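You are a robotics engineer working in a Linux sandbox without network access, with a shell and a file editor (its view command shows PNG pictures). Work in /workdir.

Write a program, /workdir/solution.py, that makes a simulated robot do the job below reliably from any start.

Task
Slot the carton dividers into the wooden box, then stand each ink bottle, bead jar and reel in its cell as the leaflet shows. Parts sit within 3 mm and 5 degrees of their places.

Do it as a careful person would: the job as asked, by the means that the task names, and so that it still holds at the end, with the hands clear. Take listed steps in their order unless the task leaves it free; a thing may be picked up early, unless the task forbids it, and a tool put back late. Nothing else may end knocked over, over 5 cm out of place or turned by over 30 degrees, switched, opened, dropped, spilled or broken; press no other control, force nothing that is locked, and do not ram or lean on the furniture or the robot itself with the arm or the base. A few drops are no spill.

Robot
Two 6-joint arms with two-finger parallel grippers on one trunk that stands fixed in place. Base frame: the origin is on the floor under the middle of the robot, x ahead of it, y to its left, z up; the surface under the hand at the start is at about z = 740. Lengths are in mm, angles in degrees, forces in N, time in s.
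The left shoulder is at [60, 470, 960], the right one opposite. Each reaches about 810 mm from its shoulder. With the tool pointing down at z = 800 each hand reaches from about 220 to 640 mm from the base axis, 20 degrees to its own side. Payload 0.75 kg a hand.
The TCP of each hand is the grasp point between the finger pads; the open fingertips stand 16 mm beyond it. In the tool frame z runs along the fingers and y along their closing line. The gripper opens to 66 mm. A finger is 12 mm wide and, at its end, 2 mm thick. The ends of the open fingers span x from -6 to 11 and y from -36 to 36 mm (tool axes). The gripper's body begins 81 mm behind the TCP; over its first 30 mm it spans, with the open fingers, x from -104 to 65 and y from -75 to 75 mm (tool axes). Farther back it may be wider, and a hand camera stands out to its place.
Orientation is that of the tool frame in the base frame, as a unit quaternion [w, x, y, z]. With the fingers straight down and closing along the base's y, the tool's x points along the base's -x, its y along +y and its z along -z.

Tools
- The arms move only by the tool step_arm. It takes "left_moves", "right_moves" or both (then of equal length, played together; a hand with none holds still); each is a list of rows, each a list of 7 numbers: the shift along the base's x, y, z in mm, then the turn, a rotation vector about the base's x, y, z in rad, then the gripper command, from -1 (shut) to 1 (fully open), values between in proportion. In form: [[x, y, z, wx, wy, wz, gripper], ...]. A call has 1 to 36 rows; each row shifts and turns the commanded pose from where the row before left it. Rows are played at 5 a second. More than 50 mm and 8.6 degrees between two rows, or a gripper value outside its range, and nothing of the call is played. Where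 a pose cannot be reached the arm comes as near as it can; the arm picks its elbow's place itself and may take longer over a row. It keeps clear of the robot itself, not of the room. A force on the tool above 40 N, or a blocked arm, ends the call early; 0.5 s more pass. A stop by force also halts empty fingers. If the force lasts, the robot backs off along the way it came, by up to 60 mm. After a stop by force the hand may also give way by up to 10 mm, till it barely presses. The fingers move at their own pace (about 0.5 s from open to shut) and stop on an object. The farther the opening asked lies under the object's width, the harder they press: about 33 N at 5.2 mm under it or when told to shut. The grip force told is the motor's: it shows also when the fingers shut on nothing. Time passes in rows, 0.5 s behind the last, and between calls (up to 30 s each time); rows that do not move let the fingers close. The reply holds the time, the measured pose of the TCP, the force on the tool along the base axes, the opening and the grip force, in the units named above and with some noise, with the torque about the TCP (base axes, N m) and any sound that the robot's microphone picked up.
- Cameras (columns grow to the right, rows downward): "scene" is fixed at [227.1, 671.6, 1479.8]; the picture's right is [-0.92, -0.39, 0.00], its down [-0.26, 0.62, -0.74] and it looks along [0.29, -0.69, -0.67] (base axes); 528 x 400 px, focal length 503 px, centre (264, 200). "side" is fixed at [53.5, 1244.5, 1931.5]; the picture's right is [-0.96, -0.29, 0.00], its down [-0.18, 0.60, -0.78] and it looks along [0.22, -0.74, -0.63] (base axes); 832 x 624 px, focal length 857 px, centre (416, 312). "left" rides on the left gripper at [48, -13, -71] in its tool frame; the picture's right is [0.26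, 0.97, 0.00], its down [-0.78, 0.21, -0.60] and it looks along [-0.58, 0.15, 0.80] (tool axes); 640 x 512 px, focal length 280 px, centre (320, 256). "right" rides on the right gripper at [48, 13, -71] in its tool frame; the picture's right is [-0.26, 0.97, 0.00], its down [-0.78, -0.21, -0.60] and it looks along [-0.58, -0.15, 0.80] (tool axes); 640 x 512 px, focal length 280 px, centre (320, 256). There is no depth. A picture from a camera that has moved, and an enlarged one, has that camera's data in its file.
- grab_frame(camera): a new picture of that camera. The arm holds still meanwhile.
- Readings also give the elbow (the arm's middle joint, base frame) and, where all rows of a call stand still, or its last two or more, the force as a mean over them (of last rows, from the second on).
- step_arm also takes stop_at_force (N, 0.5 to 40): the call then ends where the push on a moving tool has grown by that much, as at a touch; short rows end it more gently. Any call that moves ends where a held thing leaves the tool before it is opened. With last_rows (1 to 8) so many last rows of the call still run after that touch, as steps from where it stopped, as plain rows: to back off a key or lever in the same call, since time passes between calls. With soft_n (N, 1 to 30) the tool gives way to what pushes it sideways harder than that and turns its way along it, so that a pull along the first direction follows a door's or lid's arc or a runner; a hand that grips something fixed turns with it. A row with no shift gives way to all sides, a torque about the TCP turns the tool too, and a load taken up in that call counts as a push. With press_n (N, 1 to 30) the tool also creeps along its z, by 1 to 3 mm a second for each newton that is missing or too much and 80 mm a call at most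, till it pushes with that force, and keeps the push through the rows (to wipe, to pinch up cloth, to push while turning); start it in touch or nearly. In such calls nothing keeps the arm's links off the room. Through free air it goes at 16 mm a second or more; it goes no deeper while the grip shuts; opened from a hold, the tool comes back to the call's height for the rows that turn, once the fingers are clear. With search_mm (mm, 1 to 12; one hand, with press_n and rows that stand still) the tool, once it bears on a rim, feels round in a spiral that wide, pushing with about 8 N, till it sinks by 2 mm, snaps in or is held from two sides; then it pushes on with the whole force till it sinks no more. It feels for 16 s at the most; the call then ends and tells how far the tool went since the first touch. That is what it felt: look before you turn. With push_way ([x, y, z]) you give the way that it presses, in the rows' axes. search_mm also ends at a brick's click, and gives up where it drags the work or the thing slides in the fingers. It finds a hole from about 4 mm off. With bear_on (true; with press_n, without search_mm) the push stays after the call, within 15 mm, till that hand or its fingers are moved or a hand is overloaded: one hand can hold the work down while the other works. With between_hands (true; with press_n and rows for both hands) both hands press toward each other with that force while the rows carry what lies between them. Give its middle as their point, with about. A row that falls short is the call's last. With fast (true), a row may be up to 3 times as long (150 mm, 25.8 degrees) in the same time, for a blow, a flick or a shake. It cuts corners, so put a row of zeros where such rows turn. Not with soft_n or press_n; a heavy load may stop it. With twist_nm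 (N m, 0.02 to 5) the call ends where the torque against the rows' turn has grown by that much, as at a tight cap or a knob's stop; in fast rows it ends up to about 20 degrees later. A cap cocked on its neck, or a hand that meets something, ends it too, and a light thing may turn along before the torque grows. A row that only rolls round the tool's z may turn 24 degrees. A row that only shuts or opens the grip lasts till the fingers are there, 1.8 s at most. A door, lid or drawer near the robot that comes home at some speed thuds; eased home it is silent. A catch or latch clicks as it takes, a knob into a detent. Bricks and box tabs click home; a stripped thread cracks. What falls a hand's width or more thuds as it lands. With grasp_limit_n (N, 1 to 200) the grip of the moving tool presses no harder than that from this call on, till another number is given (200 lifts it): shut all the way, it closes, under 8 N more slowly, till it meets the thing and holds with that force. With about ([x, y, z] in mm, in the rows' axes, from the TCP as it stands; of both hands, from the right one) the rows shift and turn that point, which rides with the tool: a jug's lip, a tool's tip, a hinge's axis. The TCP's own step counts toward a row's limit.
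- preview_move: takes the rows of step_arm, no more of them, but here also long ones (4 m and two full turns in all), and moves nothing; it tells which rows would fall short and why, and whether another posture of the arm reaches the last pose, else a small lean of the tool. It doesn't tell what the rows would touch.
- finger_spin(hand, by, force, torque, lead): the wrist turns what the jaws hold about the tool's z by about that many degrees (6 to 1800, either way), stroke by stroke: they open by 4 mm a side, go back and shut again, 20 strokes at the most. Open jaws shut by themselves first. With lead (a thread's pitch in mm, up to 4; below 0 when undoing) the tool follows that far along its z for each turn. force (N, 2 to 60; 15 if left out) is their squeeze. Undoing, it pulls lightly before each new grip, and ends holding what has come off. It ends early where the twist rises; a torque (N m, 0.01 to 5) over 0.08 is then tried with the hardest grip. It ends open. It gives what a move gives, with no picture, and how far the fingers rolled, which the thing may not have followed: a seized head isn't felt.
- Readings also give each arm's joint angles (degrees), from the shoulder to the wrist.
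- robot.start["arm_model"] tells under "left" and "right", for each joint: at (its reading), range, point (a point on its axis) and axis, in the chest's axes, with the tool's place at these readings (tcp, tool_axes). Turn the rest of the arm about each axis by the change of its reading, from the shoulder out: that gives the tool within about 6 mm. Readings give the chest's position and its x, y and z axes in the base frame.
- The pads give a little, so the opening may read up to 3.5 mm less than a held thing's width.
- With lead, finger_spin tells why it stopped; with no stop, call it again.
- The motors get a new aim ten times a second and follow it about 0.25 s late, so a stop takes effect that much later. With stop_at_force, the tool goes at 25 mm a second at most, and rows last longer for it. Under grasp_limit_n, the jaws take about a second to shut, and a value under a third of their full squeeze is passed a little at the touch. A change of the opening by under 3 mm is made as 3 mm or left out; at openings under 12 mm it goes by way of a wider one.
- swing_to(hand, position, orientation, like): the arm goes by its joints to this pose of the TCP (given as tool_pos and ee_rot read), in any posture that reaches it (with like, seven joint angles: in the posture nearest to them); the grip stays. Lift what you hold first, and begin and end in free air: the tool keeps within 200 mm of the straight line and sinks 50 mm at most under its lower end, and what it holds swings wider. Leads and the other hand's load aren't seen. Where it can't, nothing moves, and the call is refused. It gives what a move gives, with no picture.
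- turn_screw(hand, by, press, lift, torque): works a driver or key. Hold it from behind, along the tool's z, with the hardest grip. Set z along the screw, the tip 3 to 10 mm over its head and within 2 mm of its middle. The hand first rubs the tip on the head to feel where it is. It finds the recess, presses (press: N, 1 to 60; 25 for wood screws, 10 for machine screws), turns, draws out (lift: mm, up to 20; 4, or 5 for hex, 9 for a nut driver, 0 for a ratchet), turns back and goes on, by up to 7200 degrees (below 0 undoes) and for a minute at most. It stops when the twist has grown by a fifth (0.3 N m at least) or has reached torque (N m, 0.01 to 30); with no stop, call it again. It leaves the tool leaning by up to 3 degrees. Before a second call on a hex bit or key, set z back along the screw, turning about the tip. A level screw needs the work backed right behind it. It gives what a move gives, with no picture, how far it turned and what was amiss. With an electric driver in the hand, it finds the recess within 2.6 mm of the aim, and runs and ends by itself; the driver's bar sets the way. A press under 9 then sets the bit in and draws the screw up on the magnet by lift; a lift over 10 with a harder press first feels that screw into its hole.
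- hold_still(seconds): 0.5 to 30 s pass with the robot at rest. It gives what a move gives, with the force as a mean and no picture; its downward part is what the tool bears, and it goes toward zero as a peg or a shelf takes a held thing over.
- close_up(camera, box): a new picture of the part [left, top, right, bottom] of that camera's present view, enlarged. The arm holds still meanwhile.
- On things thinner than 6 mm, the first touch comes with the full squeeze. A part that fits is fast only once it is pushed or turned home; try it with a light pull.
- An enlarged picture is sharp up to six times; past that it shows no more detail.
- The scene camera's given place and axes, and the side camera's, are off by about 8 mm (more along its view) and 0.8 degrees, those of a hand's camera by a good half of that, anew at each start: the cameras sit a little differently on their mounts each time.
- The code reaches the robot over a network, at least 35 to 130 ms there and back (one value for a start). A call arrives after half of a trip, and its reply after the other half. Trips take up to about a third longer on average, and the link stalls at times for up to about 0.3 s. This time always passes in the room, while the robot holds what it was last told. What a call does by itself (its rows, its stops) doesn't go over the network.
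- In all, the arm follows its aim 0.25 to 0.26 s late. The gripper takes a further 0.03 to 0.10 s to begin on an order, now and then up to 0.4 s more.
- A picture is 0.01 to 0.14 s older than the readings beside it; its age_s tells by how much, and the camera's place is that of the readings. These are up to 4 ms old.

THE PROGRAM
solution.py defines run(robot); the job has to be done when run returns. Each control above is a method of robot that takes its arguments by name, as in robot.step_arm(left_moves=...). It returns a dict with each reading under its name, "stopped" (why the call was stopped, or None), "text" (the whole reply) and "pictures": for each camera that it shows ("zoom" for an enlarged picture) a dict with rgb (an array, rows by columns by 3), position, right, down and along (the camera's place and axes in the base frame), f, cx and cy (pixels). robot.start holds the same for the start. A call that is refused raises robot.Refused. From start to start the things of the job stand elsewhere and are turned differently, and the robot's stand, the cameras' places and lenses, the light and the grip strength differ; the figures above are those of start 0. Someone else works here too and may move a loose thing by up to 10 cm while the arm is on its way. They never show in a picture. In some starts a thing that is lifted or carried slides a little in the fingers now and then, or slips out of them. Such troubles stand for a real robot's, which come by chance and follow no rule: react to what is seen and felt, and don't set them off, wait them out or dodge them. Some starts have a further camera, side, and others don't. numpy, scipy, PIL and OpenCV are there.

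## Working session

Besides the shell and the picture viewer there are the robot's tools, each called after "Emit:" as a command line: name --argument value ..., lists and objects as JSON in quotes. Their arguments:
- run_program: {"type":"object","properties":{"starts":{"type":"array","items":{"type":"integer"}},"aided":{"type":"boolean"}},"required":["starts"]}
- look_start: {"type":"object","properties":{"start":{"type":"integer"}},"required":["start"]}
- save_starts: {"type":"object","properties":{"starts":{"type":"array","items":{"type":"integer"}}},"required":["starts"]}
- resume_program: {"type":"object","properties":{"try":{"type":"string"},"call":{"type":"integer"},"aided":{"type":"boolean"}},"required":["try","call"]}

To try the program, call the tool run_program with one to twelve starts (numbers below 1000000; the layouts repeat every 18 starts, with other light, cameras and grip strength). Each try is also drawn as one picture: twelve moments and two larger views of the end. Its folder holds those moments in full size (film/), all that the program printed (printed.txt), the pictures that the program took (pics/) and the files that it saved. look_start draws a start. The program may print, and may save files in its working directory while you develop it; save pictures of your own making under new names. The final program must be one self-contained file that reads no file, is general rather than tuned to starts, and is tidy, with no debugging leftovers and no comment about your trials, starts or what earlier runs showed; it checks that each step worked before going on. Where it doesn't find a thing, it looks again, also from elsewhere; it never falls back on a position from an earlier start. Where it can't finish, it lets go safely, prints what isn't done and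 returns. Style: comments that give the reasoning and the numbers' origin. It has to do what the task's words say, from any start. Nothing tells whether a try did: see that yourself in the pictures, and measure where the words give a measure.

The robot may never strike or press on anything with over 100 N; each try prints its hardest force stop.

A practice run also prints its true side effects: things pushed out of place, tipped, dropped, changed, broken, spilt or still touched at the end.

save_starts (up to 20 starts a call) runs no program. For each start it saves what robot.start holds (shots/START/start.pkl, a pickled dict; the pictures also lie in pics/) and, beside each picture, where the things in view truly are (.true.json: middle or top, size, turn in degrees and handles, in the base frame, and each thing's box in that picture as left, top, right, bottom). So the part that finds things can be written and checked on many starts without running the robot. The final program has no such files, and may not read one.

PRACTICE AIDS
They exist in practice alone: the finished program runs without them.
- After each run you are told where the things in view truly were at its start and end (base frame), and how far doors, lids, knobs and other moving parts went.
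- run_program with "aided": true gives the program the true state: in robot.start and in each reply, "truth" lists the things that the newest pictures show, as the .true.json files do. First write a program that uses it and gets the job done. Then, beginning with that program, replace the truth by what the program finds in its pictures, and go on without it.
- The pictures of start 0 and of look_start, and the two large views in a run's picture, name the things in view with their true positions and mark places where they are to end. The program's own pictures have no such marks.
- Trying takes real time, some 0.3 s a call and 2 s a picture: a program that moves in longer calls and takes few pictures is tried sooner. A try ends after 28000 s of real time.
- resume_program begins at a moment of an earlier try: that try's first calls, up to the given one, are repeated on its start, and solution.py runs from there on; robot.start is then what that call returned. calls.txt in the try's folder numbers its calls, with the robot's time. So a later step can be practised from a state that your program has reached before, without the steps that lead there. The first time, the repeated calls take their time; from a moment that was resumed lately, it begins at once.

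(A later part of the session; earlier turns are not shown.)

View /workdir/pics/m.png

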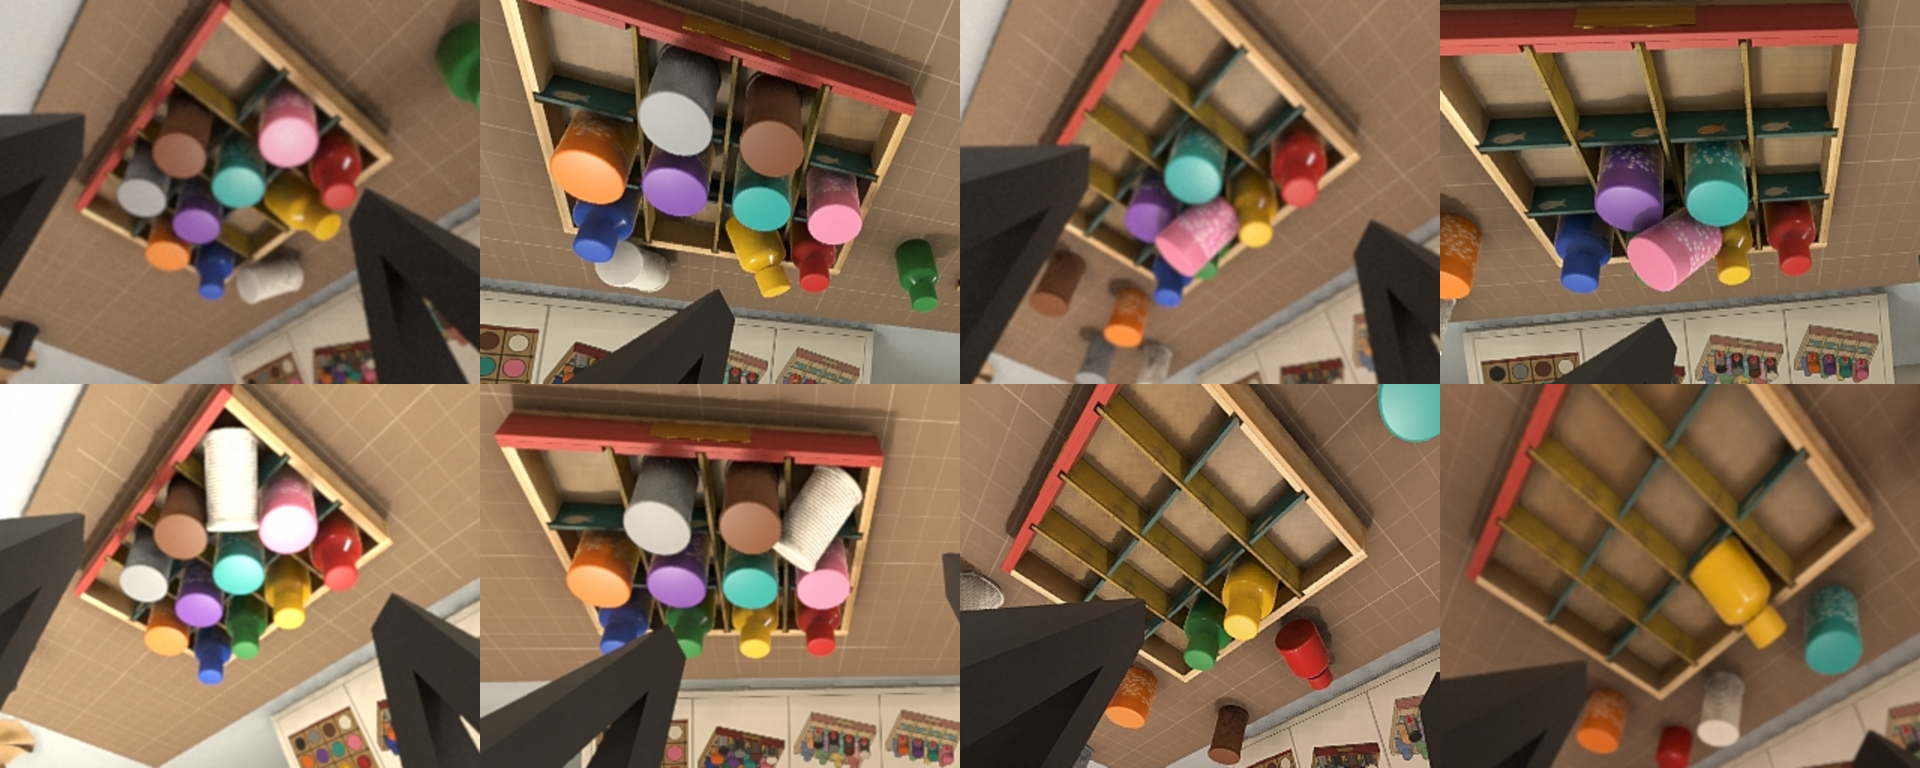

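```bash
cd /workdir; ls; wc -l src/*; cat src/09_job.py
```

```text
build.py
dev.py
ed.py
exp
keep
lib.py
mont.py
pics
pr.sh
py
runs
shots
solution.py
src
start0
survey.py
    32 src/00_dev.py
   105 src/01_base.py
   286 src/02_view.py
   364 src/03_arm.py
   256 src/04_things.py
   247 src/05_find.py
   267 src/06_plan.py
   283 src/07_hands.py
   190 src/08_job.py
   203 src/09_job.py
    62 src/kin0.py
  2295 total
# ---------------------------------------------------------------- the job

class Job(Placer):

    # Where a hand looks on its side: x and y from the mat's middle, and how it is turned.
    TOUR = ((-80, 260, 0), (70, 300, -20), (-190, 300, 0), (-200, 150, -60), (-200, 30, -10), (0, 90, -10))

    def __init__(self, robot, scene):
        super().__init__(robot, scene)
        self.unfound, self.tours = [], 0
        # Far rows first and the middle before the sides: a leaning hand then passes over empty cells.
        self.order = sorted(scene.items, key=lambda item: (-item.home.p[0], abs(item.home.p[1])))

    def know_hand(self, arm):
        """Measure where the camera sits on the hand, and what the opening reads with nothing in the fingers."""
        x, y, _ = self.TOUR[0]
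        self.travel(arm, viewpoints(self.scene, arm, self.scene.mat([x, -arm.sign * y, 20]), 300)[0])
        arm.set_grip(0, 0, 0)
        arm.empty = arm.opening
        say("empty", arm.empty, arm.squeeze)  #DEV
        for opening in (24, 34, 16):
            pictures = []
            for step in (opening, OPEN):
                arm.set_grip(step)
                pictures.append(arm.picture())
            if arm.measure_mount(pictures):
                return

    def find_in(self, views, enough):
        views = [view for view in views if view and view.located]
        if views:
            Finder(self.scene, views).all_lost(enough)
        say("found; lost:", [t.name for t in self.scene.lost()], np.array([getattr(t, "score", 0) for t in self.scene.items]))  #DEV

    def search(self):
        """Look for all that is missing: where it last was, then everywhere, from other angles each time.

        Chance likenesses score up to 0.62, so a poor match only counts once there is no better one anywhere.
        """
        scene = self.scene
        for thing in scene.lost():
            if thing.last_pose and not thing.pose:
                spot = np.r_[thing.last_pose(thing.middle)[:2], MAT_Z + 20]
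                arms = self.arms if scene.in_box(spot) else self.nearest(spot)[:1]
                self.find_in([self.look_at(arm, spot, 270, 10, turn) for arm in arms for turn in (20, -45)], 0.68)
        views = []
        for enough in (0.62, 0.52):
            if scene.lost():
                shift, swing = ((0, 0), (50, -35), (-30, 30))[self.tours % 3]
                for arm in self.arms:
                    views += [self.look_at(arm, scene.mat([x + shift, -arm.sign * (y - shift), 20]), 290, 10, turn + swing)
                              for x, y, turn in self.TOUR]
                    self.park(arm)
                self.tours += 1
                self.find_in(views, enough)
        self.unfound = scene.lost()
        scene.racks = scene.racks or [Rack(divider.pose) for divider in scene.dividers if divider.pose]

    def recover(self):
        """After a failed step: note what has left a hand, and get both hands up and clear."""
        for arm in self.arms:
            if arm.held and not self.has_it(arm):
                arm.held.lose()
                arm.held = None
        for arm in self.arms:
            if self.lowest(arm, arm.pose) < CRUISE - 10:
                self.rise(arm)

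    def plan(self, part, direct):
        """The part to move next, and how. That is a neighbour if it stands in the way."""
        scene = self.scene
        if isinstance(part, Divider):
            return part, plan_divider(scene, self.arms, part)
        hop = plan_item(scene, self.arms, part, direct)
        if cost_of(hop) > 5 * REGRASP and not any(arm.held for arm in self.arms):
            others = sorted((item for item in scene.items if item is not part and item.pose),
                            key=lambda item: norm(item.centre - part.centre))
            for neighbour in sorted(others[:6], key=lambda item: scene.error(item) < IN_CELL):     # loose ones first
                with scene.supposing({neighbour: None}):
                    helps = cost_of(plan_item(scene, self.arms, part, direct)) + 2 * REGRASP < cost_of(hop)
                aside = helps and plan_item(scene, self.arms, neighbour, False)
                if aside:
                    return neighbour, aside
        return part, hop

    def carry_out(self, part, hop):
        say(part.name, hopstr(hop))  #DEV
        if hop.arm.held is not part:
            self.take(part, hop)
        if isinstance(part, Divider):
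            (self.slot_in if hop.last else self.hand_over)(part, hop)
        else:
            (self.stand_in_cell if hop.last else self.set_down)(part, hop)

    def bring(self, part, direct=True):
        """Hop by hop to its place or, if not direct, to a resting place. After a mishap, look and plan anew."""
        scene, failures = self.scene, 0
        for _ in range(16):
            try:
                self.recover()
                if set(scene.lost()) - set(self.unfound):
                    self.search()
                held = next((arm.held for arm in self.arms if arm.held), None)
                if not part.pose or not scene.box.pose or failures > 5 or (not held and scene.error(part) < GOOD):
                    break
                mover, hop = self.plan(held or part, direct and held in (None, part))
                if not hop:
                    print(f"No way to move the {mover.name} just now.")
                    break
                self.carry_out(mover, hop)
                if not direct and mover is part and not hop.arm.held:
                    break
            except (Failed, self.robot.Refused) as failure:
                print(f"While bringing the {part.name}: {failure}.")
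                failures += 1
        self.empty_hands()

    def empty_hands(self):
        """Put down whatever is still held: an item on a free spot, a divider back in a rack."""
        for attempt, arm in itertools.product(range(4), self.arms):
            try:
                self.recover()
                thing = arm.held
                if thing:
                    places = resting_places(self.scene, thing) if isinstance(thing, Item) else [
                        Place(rack.pose) for rack in self.scene.racks if self.scene.distance(rack.pose([15 * Z]), thing)[0] > 3]
                    hops = [cheapest_hop(self.scene, [arm], thing, [Place(thing.pose), place]) for place in places]
                    if any(hops) and attempt < 2:
                        self.set_down(thing, min(hops, key=cost_of))
                    else:
                        self.lay_down(arm)
            except (Failed, self.robot.Refused) as failure:
                print(f"While emptying the {arm.hand} hand: {failure}.")

    def fetch_from_behind(self):
        """An item behind the box is reached low over it. Where earlier ones would bar that, it comes forward now."""
        scene = self.scene
        for n, item in enumerate(self.order):
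            if n and item.pose and scene.box.pose and norm(item.centre - scene.box.centre) < 300:
                with scene.supposing({earlier: scene.box.pose @ earlier.home for earlier in self.order[:n]}):
                    in_turn = cost_of(plan_item(scene, self.arms, item))
                if in_turn > REGRASP:
                    with scene.supposing({earlier: None for earlier in self.order[:n]}):
                        free, fetched = (cost_of(plan_item(scene, self.arms, item, direct)) for direct in (True, False))
                    say("behind?", item.name, in_turn, free, fetched)  #DEV
                    if free + 1.5 < in_turn and fetched < in_turn + REGRASP / 2:
                        self.bring(item, direct=False)

    def check_box(self):
        """Measure all that is in the box afresh, from above."""
        scene, views = self.scene, []
        for arm in self.arms:
            view = self.look_at(arm, scene.box.pose([0, -30 * arm.sign, 40]), 210, 12)
            if view and view.located:
                views.append(self.zoom(arm, scene.box))
            self.park(arm)
        if views:
            self.confirm(scene.box, views, 1.2)
            for part in scene.parts:
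                if scene.error(part) < IN_CELL:
                    if isinstance(part, Divider):
                        self.measure_seat(part, views)
                    elif self.refit(part, views) is False:
                        part.lose()
        say("errors", np.array([scene.error(part) for part in scene.parts]), scene.mat.local(scene.box.pose.p), rotvec(scene.mat.R.T @ scene.box.pose.R) / DEG)  #DEV

    def undone(self):
        return [part for part in self.scene.dividers + self.order if self.scene.error(part) >= GOOD]

    def work(self):
        for arm in self.arms:
            self.know_hand(arm)
        for divider in self.scene.dividers:
            self.bring(divider)
        self.fetch_from_behind()
        for _ in range(4):
            for part in self.undone():
                self.bring(part)
            self.unfound = []
            try:
                if self.scene.box.pose:
                    self.check_box()
            except Failed as failure:
                print(f"While checking the box: {failure}.")
            if not self.undone():
                return


def run(robot):
    robot = Spy(robot)  #DEV
    job = Job(robot, Scene(find_mat(View(robot.start["pictures"]["scene"]))[0]))
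    try:
        job.work()
    except (Failed, robot.Refused) as failure:
        print(f"Stopping: {failure}.")
        job.empty_hands()
    except Abort:  #DEV
        print("ABORTED")  #DEV
    finally:  #DEV
        dump()  #DEV
    wrong = [part.name for part in job.undone() if job.scene.error(part) > 3]
    print(" " * 3000)  #DEV
    print("Not in place: " + ", ".join(wrong) + "." if wrong else "All parts are in place.")
```

```bash
cd /workdir; cat src/06_plan.py
```

```text
# ---------------------------------------------------------------- planning

CRUISE = MAT_Z + FLOOR + 58 + 20    # nothing travels lower than 20 mm over a bottle in the box
GAPE = 7.0                          # room between each finger and the thing it is about to take
LET_GO = 3.5                        # and the thing that it has let go
PLATE = np.array([180.0, 833.0])    # x of the front and z of the top of the plate that the arms stand on
REGRASP, HAND_OVER = 6.0, 3.0       # what one more pick and place, or a change of hands, weighs against a poor posture

# Points all over the gripper's body and over one finger.
BODY_POINTS = np.concatenate([list(itertools.product(*[np.linspace(a, b, int((b - a) / 22) + 2) for a, b in block.T]))
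                              for block in BODY])
_back = np.array([0, 3, 6, 10, 14, 19, 25, 32, 40, 50, 62.0])      # from the fingertip
FINGER_POINTS = np.concatenate([
    np.c_[np.maximum(-2.04 - 0.364 * _back, -24) * (1 - t) + (7.74 + 0.197 * _back) * t, y, 15.4 - _back]
    for t in (0, 0.33, 0.67, 1) for y in (0.102 * _back, 2.04 + 0.446 * _back)])


def finger_points(opening):
    return np.concatenate([on_finger(FINGER_POINTS, side, opening) for side in (-1, 1)])


def beyond(value, easy, limit):
    """A cost that is 0 up to the easy value, 4 at the limit, and infinite past it."""
    t = np.clip((value - easy) / (limit - easy), 0, None)
    return np.where(t > 1, np.inf, 4 * t * t)


def posture_cost(arm, tool):
    """Keeps off the joints' ends, and off a stretched arm and a straight wrist, where the arm is erratic."""
    q, actual = (np.moveaxis(joints(tool), -1, 0) / DEG for joints in (arm.rough_joints, arm.actual_joints))
    shoulder = np.maximum(q[1], actual[1])      # it can be sent to 70 degrees and sags on; its end stop is at 72
    return (np.maximum(beyond(q[2] - STRAIGHT / DEG, 42, 16), 1.1 * beyond(shoulder, 55, 70.8)) + beyond(q[2], 140, 165)
            + beyond(np.abs(q[3]), 80, 150) + 1.5 * beyond(q[4], 35, 8) + beyond(q[4], 105, 123)
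            + beyond(np.abs(q[5]), 160, 172))


def plate_cost(arm, q):
    """Reckoned by the readings, which put the gripper's body up to 25 mm from where it is."""
    return beyond(norm((arm.chain.forward(q)(BODY_POINTS)[:, ::2] - PLATE).clip(0)).min(), 55, 28)


def room_cost(scene, arm, tool, opening, *but):
    """How tight it is around the hand."""
    fingers, body = tool(finger_points(opening)), tool(BODY_POINTS)
    x, y, z = scene.mat.local(body).T
    easel, rags = np.maximum(EASEL[0] + 0.4 * z - x, np.abs(y) - EASEL[1]), np.maximum(RAGS - np.abs(y), z - 55)
    return (beyond(scene.distance(fingers, *but).min(), 7, 1.5) + beyond(scene.over_ground(fingers).min(), 5, 1.5)
            + beyond(np.min([scene.distance(body, *but), scene.over_ground(body), easel, rags]), 22, 3)
            + plate_cost(arm, arm.rough_joints(tool)))


def arm_balls(arm, q):
    """Middles and radii of balls that cover the forearm, the hand and what it holds."""
    joints, tool = arm.chain.frames(q + arm.errors[:6])[0] + arm.errors[12:], arm.true_pose(q)
    hand = np.r_[BODY_POINTS, finger_points(arm.opening)[::5]]
    if arm.held:
        hand = np.r_[hand, arm.hold(arm.held.skin)]
    return np.r_[np.linspace(joints[2], joints[3], 8), tool(hand)], np.r_[np.full(8, 45), np.full(len(hand), 3)]


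def gap_between(balls, others):
    return (cdist(balls[0], others[0]) - balls[1][:, None] - others[1]).min()


class Grasp:
    """The tool's pose in a thing's frame, the thing's width there, and a cost for its drawbacks."""

    def __init__(self, tool, width, cost=0.0):
        self.tool, self.width, self.cost = tool, width, cost


def grasps_of(thing):
    def grasp(point, lean, flipped, width, cost):
        # The camera looks 37 degrees ahead of the fingers, so a flipped, leaning hand sees from above.
        R = tool_axes(0, lean * DEG, flipped)
        poor_view = ((min(lean, 50) - 10) / 40) ** 2 if flipped else (min(lean, 50) / 45) ** 2
        return Grasp(Pose(point - R @ PAD, R), width, cost + poor_view)
    if isinstance(thing, Divider):
        # Between the slots, and 5 mm under the top edge, so that the tips stay over the rack's blocks.
        # The very end, from the side, is the last resort for taking it over.
        return ([grasp([x, 0, CARD_HEIGHT - 5], lean, flipped, CARD, (x / 50) ** 2)
                 for x in np.r_[thing.slots[0] - 19, thing.slots[:-1] + PITCH / 2, thing.slots[-1] + 19]
                 for lean in range(0, 46, 5) for flipped in (False, True)]
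                + [grasp([8 - thing.half, 0, CARD_HEIGHT / 2], lean, False, CARD, 2 * REGRASP) for lean in (45, 55, 65)])
    top, body = 2 * thing.drums[-1][0], 2 * thing.radius
    return ([grasp(Z * (thing.height - (7.5 if thing.kind == "bottle" else 11)), lean, flipped, top, 0)
             for lean in range(0, 61, 4) for flipped in (False, True)]
            + [grasp(Z * (thing.height - 4), lean, False, top, 1) for lean in range(40, 65, 3)]
            + [grasp(Z * 26, lean, flipped, body, 1.5) for lean in [*range(36, 60, 4), *range(60, 141, 10)] for flipped in (False, True)]
            # Of one that has fallen into a cell, only an end may stick out.
            + [grasp(Z * height, lean, flipped, width, REGRASP) for flipped in (False, True)
               for height, width, leans in ((thing.height - 8, top, range(70, 131, 10)), (10, body, range(60, 181, 10))) for lean in leans])


class Place:
    """A pose for a thing, with the cost of each arm, spin of the thing and grasp for holding it there."""

    def __init__(self, pose, cost=0.0, gape=GAPE, other_hand=None):
        self.pose, self.cost, self.gape, self.other_hand = pose, cost, gape, other_hand

    def tabulate(self, scene, arms, thing, grasps):
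        self.scene, self.arms, self.thing, self.grasps = scene, arms, thing, grasps
        lies = abs(self.pose.R[2, 2]) < 0.5
        step = 180 if isinstance(thing, Divider) else 10 if lies else 6
        self.axes = np.array([self.pose.R @ rot_z(spin * DEG) for spin in range(0, 360, step)])
        # The hand comes straight down, so the fingers have to close along a line that is about level.
        roll = np.abs(np.arcsin(self.axes[:, 2, 1])) / DEG
        usable = (roll < 21) & (self.axes[:, 2, 0] < 0.9) | (np.arange(len(roll)) == 0)
        self.axes, roll = self.axes[usable], roll[usable]
        self.tools = Pose(self.pose.p + np.einsum("sij,gj->sgi", self.axes, [g.tool.p for g in grasps]),
                          self.axes[:, None] @ np.array([g.tool.R for g in grasps]))
        self.table = np.array([np.maximum(*[posture_cost(arm, self.tools.shifted(Z * z)) for z in (0, 60)]) for arm in arms])
        self.table[:, self.tools.R[..., 2, 2] > -0.4] = np.inf
        # Held far from its middle, a lying item may swivel in the fingers.
        self.table += (roll[:, None] / 12) ** 2 + [9 * lies * (abs(g.tool(PAD)[2] - 26) > 6) for g in grasps]
        self.checked = ~np.isfinite(self.table)

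    def tool(self, spin, grasp):
        return Pose(self.tools.p[spin, grasp], self.tools.R[spin, grasp])

    def check(self, arm, grasp):
        """Room is dear to work out, so it is only added where a plan leads. Tells whether it was all in."""
        costs, was_in = self.table[arm, :, grasp], True
        while not self.checked[arm, costs.argmin(), grasp]:
            spin, was_in = costs.argmin(), False
            with self.scene.supposing({self.scene.gripper: self.other_hand}):
                costs[spin] += room_cost(self.scene, self.arms[arm], self.tool(spin, grasp),
                                         self.grasps[grasp].width + 2 * self.gape, self.thing)
            self.checked[arm, spin, grasp] = True
        return was_in

    def best(self, arm, grasp):
        return Pose(self.pose.p, self.axes[self.table[arm, :, grasp].argmin()])


class Meeting(Place):
    """In the air between the shoulders. The hand that brings a divider there should keep to its own side."""

    def __init__(self, scene, arm, cost=0.0):
        super().__init__(Pose([scene.mat.p[0] - 100, arm.errors[13], CRUISE + 45], rot_z(np.pi / 2)), cost)
        self.across = arm.sign * Y

    def tabulate(self, scene, arms, thing, grasps):
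        super().tabulate(scene, arms, thing, grasps)
        over = (self.tools.p - self.pose.p) @ self.across + (self.across @ self.tools.R @ BODY_POINTS.T).max(-1)
        self.table += np.clip(over + 30, 0, None) / 12


class Hop:
    """One pick and place: the thing's pose at both ends, spun as the grasp needs it, and the whole plan's cost."""

    def __init__(self, arm, grasp, gape, start, end, last, cost):
        self.arm, self.grasp, self.gape = arm, grasp, gape
        self.start, self.end, self.last, self.cost = start, end, last, cost


def cost_of(hop):
    return hop.cost if hop else np.inf


def resting_places(scene, item):
    """Free spots to put an item down between two grasps: on the mat, or on the bare table in front of it."""
    spots = scene.mat(list(itertools.product(range(-230, 71, 10), range(-320, 321, 10), [0])))
    spots[:, 2] = scene.ground(spots)
    room = scene.distance(spots + 4 * Z, item, most=70.0)
    room = np.minimum(room, np.minimum(np.abs(scene.off_mat(spots)) * 1.5, 70))
    cost = beyond(room, 65, 32) / 2 + 0.7 * (scene.off_mat(spots) > 0) + np.abs(spots[:, 1]) / 1000
    places, beds = [], 0
    while np.isfinite(cost.min()) and len(places) < 16 + 12 * beds:
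        best = cost.argmin()
        places.append(Place(Pose(spots[best]), cost[best]))
        if not item.stands and room[best] > 50 and beds < 4:
            beds += 1
            places += [Place(Pose(spots[best] + Z * item.radius - R @ item.middle, R), cost[best] + 1)
                       for R in map(tipped, range(0, 360, 30))]
        cost[norm(spots - spots[best]) < 65] = np.inf
    return places


def cheapest_hop(scene, arms, thing, places, direct=True):
    """The first hop on the cheapest way from the first place to the last, or None."""
    holder = next((arm for arm in arms if arm.held is thing), None)
    grasps = grasps_of(thing) + ([Grasp(holder.hold.inv(), holder.width)] if holder else [])
    for place in places:
        place.tabulate(scene, arms, thing, grasps)
    if holder:
        places[0].table[:], places[0].checked[:] = np.inf, True
        places[0].table[arms.index(holder), 0, -1] = 0
    own, stay = np.tile([g.cost for g in grasps], len(arms)), np.array([p.cost + REGRASP for p in places])
    costs = np.array([p.table.min(1).ravel() for p in places])
    hops = (costs[:, None] + costs + own).min(2)
    while True:
        hops[0, -1] = hops[0, -1] if direct else np.inf
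        to_go = np.r_[np.full(len(places) - 1, np.inf), 0]
        for _ in range(4):
            to_go[:-1] = (hops + stay + to_go)[:-1, 1:].min(1)
        if not np.isfinite(to_go[0]):
            return None
        way, here, changed = [], 0, set()
        while here < len(places) - 1:
            there = 1 + (hops[here] + stay + to_go)[1:].argmin()
            arm, grasp = divmod((costs[here] + costs[there] + own).argmin(), len(grasps))
            changed |= {i for i in (here, there) if not places[i].check(arm, grasp)}
            way.append((arm, grasp, there))
            here = there
        if not changed:
            arm, grasp, there = way[0]
            return Hop(arms[arm], grasps[grasp], places[0].gape, places[0].best(arm, grasp),
                       places[there].best(arm, grasp), len(way) == 1, to_go[0] - REGRASP)
        for i in changed:
            costs[i] = places[i].table.min(1).ravel()
            hops[i] = hops[:, i] = (costs[i] + costs + own).min(1)


def here_and_home(scene, part):
    return (Place(part.pose, gape=LET_GO if scene.in_box(part.centre) else GAPE),
            Place(scene.box.pose @ part.home, gape=LET_GO))


def plan_item(scene, arms, item, direct=True):
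    """The next hop toward the item's cell: straight there if that is easy, else by way of resting places."""
    here, home = here_and_home(scene, item)
    hop = cheapest_hop(scene, arms, item, [here, home]) if direct else None
    if cost_of(hop) > REGRASP:
        hop = cheapest_hop(scene, arms, item, [here, *resting_places(scene, item), home], direct)
    return hop


def plan_taking_over(scene, taker, divider, pose, other_hand):
    """To slot it in or, if this arm can't, to hand it back for a better grip."""
    here, home = Place(pose, other_hand=other_hand), here_and_home(scene, divider)[1]
    return (cheapest_hop(scene, [taker], divider, [here, home])
            or cheapest_hop(scene, [taker], divider, [here, Meeting(scene, taker, 4 * REGRASP)]))


def plan_divider(scene, arms, divider):
    """Straight to its grooves or, where one arm can't well reach both them and the divider, to the other hand."""
    here, home = here_and_home(scene, divider)
    best = cheapest_hop(scene, arms, divider, [here, home])
    for giver in arms:
        if cost_of(best) > HAND_OVER and giver.partner.held is not divider:
            hop = cheapest_hop(scene, [giver], divider, [here, Meeting(scene, giver)])
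            if hop:
                # Only slotting it in needs a good posture: the way to the meeting counts for little.
                onward = plan_taking_over(scene, giver.partner, divider, hop.end, hop.end @ hop.grasp.tool)
                hop.last, hop.cost = False, HAND_OVER + hop.cost / 4 + cost_of(onward)
                best = hop if hop.cost < cost_of(best) else best
    return best


def viewpoints(scene, arm, target, distance, tilt=20, turn=0):
    """Tool poses that show the target in the free upper part of the picture, and the grid too; best first."""
    found, toward = [], target - arm.chain.shoulder
    for swing, lean in itertools.product(range(-90, 91, 15), range(-20, 45, 8)):
        R = tool_axes(np.arctan2(toward[1], toward[0]) + (turn + swing) * DEG * arm.sign, lean * DEG)
        sight = R @ arm.mount.R @ unit(np.array([0, -0.45, 1]))
        tool = Pose(target - sight * distance - R @ arm.mount.p, R)
        grid = (tool @ arm.mount).local(scene.mat(GRID_AT[::5]))
        x, y = (grid[:, :2] / grid[:, 2:].clip(1)).T
        seen = (grid[:, 2] < 450) & (np.abs(y) < 0.9) & (np.abs(x) < np.where(y < -0.3, 1.1, 0.35))
        cost = (posture_cost(arm, tool) + ((np.arccos(-sight[2]) / DEG - tilt) / 20) ** 2 + (swing / 40) ** 2
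                + beyond(seen.sum(), 35, 4) + beyond(tool(BODY_POINTS)[:, 2].min(), CRUISE + 20, CRUISE))
        if np.isfinite(cost) and tool.p[2] > CRUISE + 16 and plate_cost(arm, arm.rough_joints(tool)) < 1:
            found.append((cost, tool))
    return [tool for _, tool in sorted(found, key=lambda f: f[0])]
```

```bash
cd /workdir; cat src/01_base.py src/04_things.py src/00_dev.py
```

```text
"""Slot the dividers into the supply box, then stand the bottles, jars and reels in their cells.

The arms' readings are off by several degrees, so nothing is placed by them alone. Each hand picture is
fitted to the grid printed on the work mat, which tells where the hand truly is; the box, the parts and
the fingers are measured in the same pictures. The readings only bridge the way from one picture to the
next. Lengths are in mm and angles in rad, unless said otherwise.
"""
import itertools
from contextlib import contextmanager, suppress

import cv2
import numpy as np
from scipy.optimize import least_squares, linear_sum_assignment
from scipy.spatial.distance import cdist
from scipy.spatial.transform import Rotation

DEG = np.pi / 180
X, Y, Z = np.eye(3)

TABLE_Z = 740.0                     # from the robot's description
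MAT_Z = 749.0                       # the mat is 9 mm thick
MAT_HALF = np.array([150.0, 380.0])
EASEL = (170.0, 200.0)              # the leaflet leans back from this far behind the mat's middle, this far to each side
RAGS = 395.0                        # they lie off both ends of the mat
GRID = 20.0                         # pitch of the mat's lines; every fifth from its middle is bold


class Failed(Exception):
    """A step did not work out."""


def unit(v):
    return v / (np.linalg.norm(v, axis=-1, keepdims=True) + 1e-12)


def norm(v):
    return np.linalg.norm(v, axis=-1)


def dot(a, b):
    return (a * b).sum(-1)


def rot_x(a):
    c, s = np.cos(a), np.sin(a)
    return np.array([[1, 0, 0], [0, c, -s], [0, s, c]])


def rot_y(a):
    c, s = np.cos(a), np.sin(a)
    return np.array([[c, 0, s], [0, 1, 0], [-s, 0, c]])


def rot_z(a):
    c, s = np.cos(a), np.sin(a)
    return np.array([[c, -s, 0], [s, c, 0], [0, 0, 1]])


def rot(vector):
    return cv2.Rodrigues(np.asarray(vector, float))[0]


def rotvec(R):
    return Rotation.from_matrix(R).as_rotvec()


def turn_between(a, b):
    """The shortest rotation vector that takes one direction to another."""
    return unit(np.cross(a, b)) * np.arctan2(norm(np.cross(a, b)), a @ b)


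def wrap(a):
    return (a + np.pi) % (2 * np.pi) - np.pi


class Pose:
    """A rigid frame: origin p, axes in the columns of R. Calling it maps its points outward."""

    def __init__(self, p=(0, 0, 0), R=np.eye(3)):
        self.p, self.R = np.array(p, float), R

    def __matmul__(self, other):
        return Pose(self.p + self.R @ other.p, self.R @ other.R)

    def __call__(self, points):
        return np.asarray(points, float) @ self.R.T + self.p

    def local(self, points):
        return (points - self.p) @ self.R

    def inv(self):
        return Pose(-self.R.T @ self.p, self.R.T)

    def shifted(self, d):
        return Pose(self.p + d, self.R)

    def nudged(self, d):
        """Shifted by d[:3] and turned about its own origin by d[3:], both in the outer axes."""
        return Pose(self.p + d[:3], rot(d[3:]) @ self.R)

    def minus(self, other):
        """The nudge that takes the other pose to this one."""
        return np.r_[self.p - other.p, rotvec(self.R @ other.R.T)]


# ---------------------------------------------------------------- the things (sizes as measured in close-ups)

PITCH = 45.0                        # of the cells
FLOOR, RIM = 5.0, 27.0              # heights in the box, over the mat
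BOX_OUTER, BOX_INNER = np.array([72.5, 95.0]), np.array([66.5, 89.0])
CARD, CARD_HEIGHT = 2.0, 22.0
IN_CELL = 8.0                       # as far as an item can be from the middle of its cell


def block_distance(points, middles, halves):
    d = np.abs(points[..., None, :] - middles) - halves
    return (norm(np.maximum(d, 0)) + np.minimum(d.max(-1), 0)).min(-1)


class Thing:
    """Something rigid, made of blocks. Its pose is None while nobody knows where it is."""

    def __init__(self, name, middles, halves):
        self.name, self.colour, self.pose, self.last_pose = name, name, None, None
        self.home = None            # a part's place in the box's frame; for the box, where it was found
        self.middles, self.halves = np.array(middles, float), np.array(halves, float)
        self.hull = corners((self.middles - self.halves).min(0), (self.middles + self.halves).max(0))
        self.middle = self.hull.mean(0)
        self.size = norm(self.hull[0] - self.middle)

    @property
    def centre(self):
        return self.pose(self.middle)

    @property
    def stands(self):
        return self.pose.R[2, 2] > 0.9

    def lose(self):
        self.pose, self.last_pose = None, self.pose

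    def distance(self, points):
        return block_distance(self.pose.local(points), self.middles, self.halves)

    def hides(self, eye, points):
        a = self.pose.local(points)[:, None]
        way = self.pose.local(eye) - a + 1e-9
        near, far = (self.middles - self.halves - 0.5 - a) / way, (self.middles + self.halves + 0.5 - a) / way
        return (np.minimum(near, far).max(-1).clip(0) < np.maximum(near, far).min(-1).clip(None, 1)).any(1)


class Box(Thing):
    """Origin on the mat under its middle, x away from the red wall."""

    def __init__(self):
        (x, y), (wide, long) = (BOX_OUTER + BOX_INNER) / 2, BOX_OUTER
        super().__init__("box", [(0, 0, FLOOR / 2), (x, 0, RIM / 2), (-x, 0, RIM / 2), (0, y, RIM / 2), (0, -y, RIM / 2)],
                         [(wide, long, FLOOR / 2)] + [(3, long, RIM / 2)] * 2 + [(wide, 3, RIM / 2)] * 2)
        self.edges = along_lines([line for x, y in (BOX_OUTER, BOX_INNER) for s in (-1, 1)
                                  for line in (((s * x, -y, RIM), (s * x, y, RIM)), ((-x, s * y, RIM), (x, s * y, RIM)))], 4)

    def outline(self, eye):
        return *self.edges, np.ones(len(self.edges[0]), bool)


class Rack(Thing):
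    """The small blocks between which a divider stands at first."""

    def __init__(self, pose):
        super().__init__("rack", [(-35, 0, 4), (35, 0, 4)], [(6.5, 8, 4)] * 2)
        self.pose = pose


class Gripper(Thing):
    """A shut hand, as something that the other hand has to keep clear of."""

    def __init__(self):
        blocks = np.r_[BODY, [[(-13, -16, -14), (14, 16, 15.4)], [(-24, -29, -62), (22, 29, -14)]]]
        super().__init__("hand", blocks.mean(1), np.ptp(blocks, axis=1) / 2)


class Divider(Thing):
    """Origin in the middle of its lower edge, x along it, z up."""

    PLAY = np.array([1.5, 0.4, 1.5, 0.01, 0.03, 0.006])     # how it may sit otherwise in the fingers than thought

    def __init__(self, name, half, slots):
        super().__init__(name, [(0, 0, CARD_HEIGHT / 2)], [(half, CARD / 2, CARD_HEIGHT / 2)])
        self.half, self.slots = half, np.array(slots)
        self.skin = along_lines([((-half, 0, z), (half, 0, z)) for z in (0, CARD_HEIGHT)], 6)[0]
        lengthwise = [((-half, y, z), (half, y, z)) for y in (-1, 1) for z in (0, CARD_HEIGHT)]
        ends = [((x, y, 1), (x, y, CARD_HEIGHT - 1)) for x in (-half, half) for y in (-1, 1)]
        self.edges = [np.concatenate(part) for part in zip(along_lines(lengthwise, 4), along_lines(ends, 2))]

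    def outline(self, eye, fine=True):
        """The edges of those faces that the eye sees."""
        points, ways = self.edges
        toward, out = eye - points, np.sign(points - self.middle)
        faces = toward * out > 0
        return points, ways, faces[:, 1] | np.where(ways[:, 0] > 0.5, faces[:, 2], faces[:, 0])


class Item(Thing):
    """A bottle, jar or reel. Origin in the middle of its foot, z up its axis."""

    PLAY = np.array([1.2, 0.5, 1.2, 0.012, 0.02, 0.012])
    # Drums as radius, bottom, top, and the rounding of their lower and upper edge (0: no edge to be seen).
    DRUMS = {"bottle": [(16.0, 0, 36.4, 1.6, 4.5), (10.3, 36.4, 58, 0, 1.9)],
             "jar": [(17.0, 0, 47, 2.1, 2.1)],
             "reel": [(16.0, 0, 4, 1, 0), (15.0, 4, 48, 0, 0), (16.0, 48, 52, 0, 1.1)]}

    def __init__(self, colour, kind):
        self.kind, self.drums = kind, self.DRUMS[kind]
        self.radius, self.height = self.drums[0][0], self.drums[-1][2]
        super().__init__(f"{colour} {kind}", [(0, 0, self.height / 2)], [(self.radius, self.radius, self.height / 2)])
        self.colour = colour
        self.hull = self.skin = np.concatenate([ring(12) * r + Z * z for r, low, high, _, _ in self.drums for z in (low, high)])

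    def distance(self, points):
        p = self.pose.local(points)
        d = np.array([np.stack([norm(p[..., :2]) - r, np.abs(p[..., 2] - (low + high) / 2) - (high - low) / 2], -1)
                      for r, low, high, _, _ in self.drums])
        return (norm(np.maximum(d, 0)) + np.minimum(d.max(-1), 0)).min(0)

    def hides(self, eye, points):
        way = unit(eye - points)
        nearest = ((self.centre - points) * way).sum(1)
        steps = np.clip(nearest[:, None] + np.arange(-24, 25, 4), 0, norm(eye - points)[:, None])
        return self.distance(points[:, None] + steps[..., None] * way[:, None]).min(1) < 1

    def outline(self, eye, fine=True):
        """Where the lines of sight graze the drums' sides and rounded edges."""
        n = 32 if fine else 16
        off_axis, toward = np.hypot(eye[0], eye[1]), rot_z(np.arctan2(eye[1], eye[0]))
        out, parts = ring(n) @ toward.T, []
        for r, low, high, below, above in self.drums:
            for z, rounding, up in ((low, below, -1), (high, above, 1)):
                if rounding:
                    core = out * (r - rounding) + Z * (z - up * rounding)
                    outward, upward = ((eye - core) * out).sum(1), (eye[2] - core[:, 2]) * up
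                    slope = np.arctan2((rounding - outward) * np.sign(upward), np.abs(upward))[:, None]
                    ends = np.pi / 2 if z in (0, self.height) else 0.6     # a shoulder goes on into the neck
                    parts.append((core + rounding * (out * np.cos(slope) + Z * up * np.sin(slope)),
                                  out @ rot_z(np.pi / 2).T, (slope[:, 0] > 0) & (slope[:, 0] < ends)))
            heights = np.arange(low + (8 if low else 3), high - 3, 100 / n)
            for side in (-1, 1):
                graze = toward @ rot_z(side * np.arccos(min(r / (off_axis + 1e-9), 1)))[:, 0]
                parts.append((graze * r + np.outer(heights, Z), np.outer(heights > 0, Z), (heights > 0) & (off_axis > 1.5 * r)))
        points, ways, facing = [np.concatenate(part) for part in zip(*parts)]
        if self.kind == "bottle":
            # Where cap and body overlap, the one edge is hidden and the other has the same colour on both sides.
            sight = (eye - points) / (eye[2] - points[:, 2:] + 1e-9)
            for r, low, high, _, above in self.drums:
                for z in ((low + high) / 2, high - above):
                    facing &= norm((points + sight * (z - points[:, 2:]))[:, :2]) > r - 0.4
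        return points, ways, facing


def ring(n):
    a = np.arange(n) * 2 * np.pi / n
    return np.stack([np.cos(a), np.sin(a), np.zeros(n)], 1)


def outline_at(thing, pose, view, *options):
    points, ways, facing = thing.outline(pose.local(view.pose.p), *options)
    return pose(points), ways @ pose.R.T, facing


# The leaflet's view from above: the far row first, each row from the left as seen from the red wall.
LEAFLET = [("bottle", ("red", "yellow", "green", "blue")),
           ("jar", ("pink", "teal", "purple", "orange")),
           ("reel", ("white", "brown", "grey", "black"))]


class Scene:
    """All that is on the table, as far as it is known."""

    def __init__(self, mat):
        self.mat, self.box, self.gripper = mat, Box(), Gripper()
        self.dividers, self.items, self.racks = [], [], []
        for x in (0.5, -0.5):
            self.dividers.append(Divider("long divider", 91.5, (-PITCH, 0, PITCH)))
            self.dividers[-1].home = Pose([x * PITCH, 0, FLOOR], rot_z(-np.pi / 2))
        for y in (-1, 0, 1):
            self.dividers.append(Divider("short divider", 69.0, (-PITCH / 2, PITCH / 2)))
            self.dividers[-1].home = Pose([0, y * PITCH, FLOOR])
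        for row, (kind, colours) in enumerate(LEAFLET):
            for column, colour in enumerate(colours):
                self.items.append(Item(colour, kind))
                self.items[-1].home = Pose([(1 - row) * PITCH, (1.5 - column) * PITCH, FLOOR])
        self.parts = self.dividers + self.items

    def things(self, *but):
        return [t for t in [self.box, self.gripper] + self.parts if t.pose is not None and t not in but]

    def lost(self):
        return [t for t in [self.box] + self.parts if t.pose is None]

    @contextmanager
    def supposing(self, poses):
        """For planning: these things have these poses meanwhile."""
        before = {thing: thing.pose for thing in poses}
        for thing in poses:
            thing.pose = poses[thing]
        try:
            yield
        finally:
            for thing in poses:
                thing.pose = before[thing]

    def in_box(self, points):
        return self.box.pose is not None and (np.abs(self.box.pose.local(points)[..., :2]) < BOX_INNER).all(-1)

    def move_box(self, pose):
        """The box is loose, and what is in it goes along."""
        before = self.box.pose = self.box.pose or self.box.last_pose
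        for part in self.parts:
            if self.error(part) < IN_CELL:
                part.pose = pose @ before.inv() @ part.pose
        self.box.pose = pose

    def error(self, part):
        """How far a part is from its place, in mm; infinite if it leans by more than 3 degrees."""
        if part.pose is None or self.box.pose is None:
            return np.inf
        seen = (self.box.pose @ part.home).inv() @ part.pose
        aligned = min(seen.R[2, 2], abs(seen.R[0, 0]) if isinstance(part, Divider) else 1)
        return norm(seen.p) if aligned > np.cos(3 * DEG) else np.inf

    def off_mat(self, points):
        return (np.abs(self.mat.local(points)[..., :2]) - MAT_HALF).max(-1)

    def ground(self, points):
        return np.where(self.off_mat(points) < 0, MAT_Z, TABLE_Z) + FLOOR * self.in_box(points)

    def in_sight(self, *but):
        def test(view, points):
            free, middle = np.ones(len(points), bool), points.mean(0)
            way, size = unit(view.pose.p - middle), norm(points - middle).max()
            for thing in self.things(*but):
                if norm(np.cross(thing.centre - middle, way)) < thing.size + size:
                    free &= ~thing.hides(view.pose.p, points)
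            return free
        return test

    def distance(self, points, *but, most=30.0):
        """How near each point comes to a thing."""
        d = np.full(len(points), most)
        for thing in self.things(*but) + self.racks:
            near = norm(points - thing.centre) < thing.size + most
            if near.any():
                d[near] = np.minimum(d[near], thing.distance(points[near]))
        return d

    def over_ground(self, points):
        """How near each point comes to the table or the mat."""
        beside, over = self.off_mat(points), points[..., 2] - MAT_Z
        return np.minimum(np.hypot(beside.clip(0), over.clip(0)) + np.maximum(beside, over).clip(None, 0),
                          points[..., 2] - TABLE_Z)


import pickle, time  #DEV
LOG = []  #DEV
CLOCK = [0.0, 0]  #DEV
def note(kind, arm=None, **k):  #DEV
    if "reply" in k:  #DEV
        r = k.pop("reply"); CLOCK[0] = r.get("t", CLOCK[0]); odd = [l for l in r["text"].split("\n") if l and not l.startswith(("left_", "right_", "chest", "t:", "left joints", "right joints", "stops so far", "hardest press"))]  #DEV
        k.update(stopped=r["stopped"], text=odd); STOPS[0] += bool(r["stopped"])  #DEV
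        if odd: print("   !!", CLOCK, odd)  #DEV
        if CLOCK[0] > 2500 or STOPS[0] > 6: raise Abort()  #DEV
    if arm is not None:  #DEV
        P = arm.pose; k.update(hand=arm.hand, q=arm.q.copy(), aim=arm.aim_q.copy(), p=P.p, R=P.R, opening=arm.opening, squeeze=arm.squeeze, force=arm.force, trim=arm.trim.copy(), mount=(arm.mount.p, arm.mount.R))  #DEV
    LOG.append(dict(kind=kind, t=CLOCK[0], call=CLOCK[1], **k))  #DEV
def say(*a):  #DEV
    import numpy as np  #DEV
    print("%.0f/%d p%d" % (CLOCK[0], CLOCK[1], NPIC[0]), *[(str(np.round(v, 2).tolist()).replace(",", "") if isinstance(v, (np.ndarray, float, np.floating)) else v) for v in a])  #DEV
NPIC = [0]; STOPS = [0]  #DEV
class Abort(Exception): pass  #DEV
class Spy:  #DEV
    def __init__(s, robot): s.r = robot; s.start = robot.start; s.Refused = robot.Refused; s.truth = None  #DEV
    def __getattr__(s, n):  #DEV
        def f(**k):  #DEV
            CLOCK[1] += 1; r = getattr(s.r, n)(**k)  #DEV
            if n in ("grab_frame", "close_up"): NPIC[0] += 1  #DEV
            s.truth = r.get("truth") or s.truth  #DEV
            return r  #DEV
        return f  #DEV
def noteview(job, arm, v, **k):  #DEV
    S = job.scene; note("view", arm, n=NPIC[0], cam=(v.pose.p, v.pose.R), light=v.light, mat=(S.mat.p, S.mat.R), located=v.located, things=[t.pose and (t.pose.p, t.pose.R) for t in [S.box] + S.dividers + S.items], held=arm.held and arm.held.name, **k)  #DEV
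def hopstr(h):  #DEV
    if h is None: return "NONE"  #DEV
    t = h.grasp.tool; return "%s%d%s x%d h%d>%s(%.1f)" % (h.arm.hand[0].upper(), round(np.arccos(-t.R[2, 2]) / DEG), "f" if t.R[1, 1] < 0 else "", t(PAD)[0], t(PAD)[2], "" if h.last else "%d,%d%s" % (*h.end.p[:2], "" if h.end.R[2, 2] > .5 else "L"), h.cost)  #DEV
def dump(): pickle.dump(LOG, open("log.pkl", "wb"))  #DEV
```

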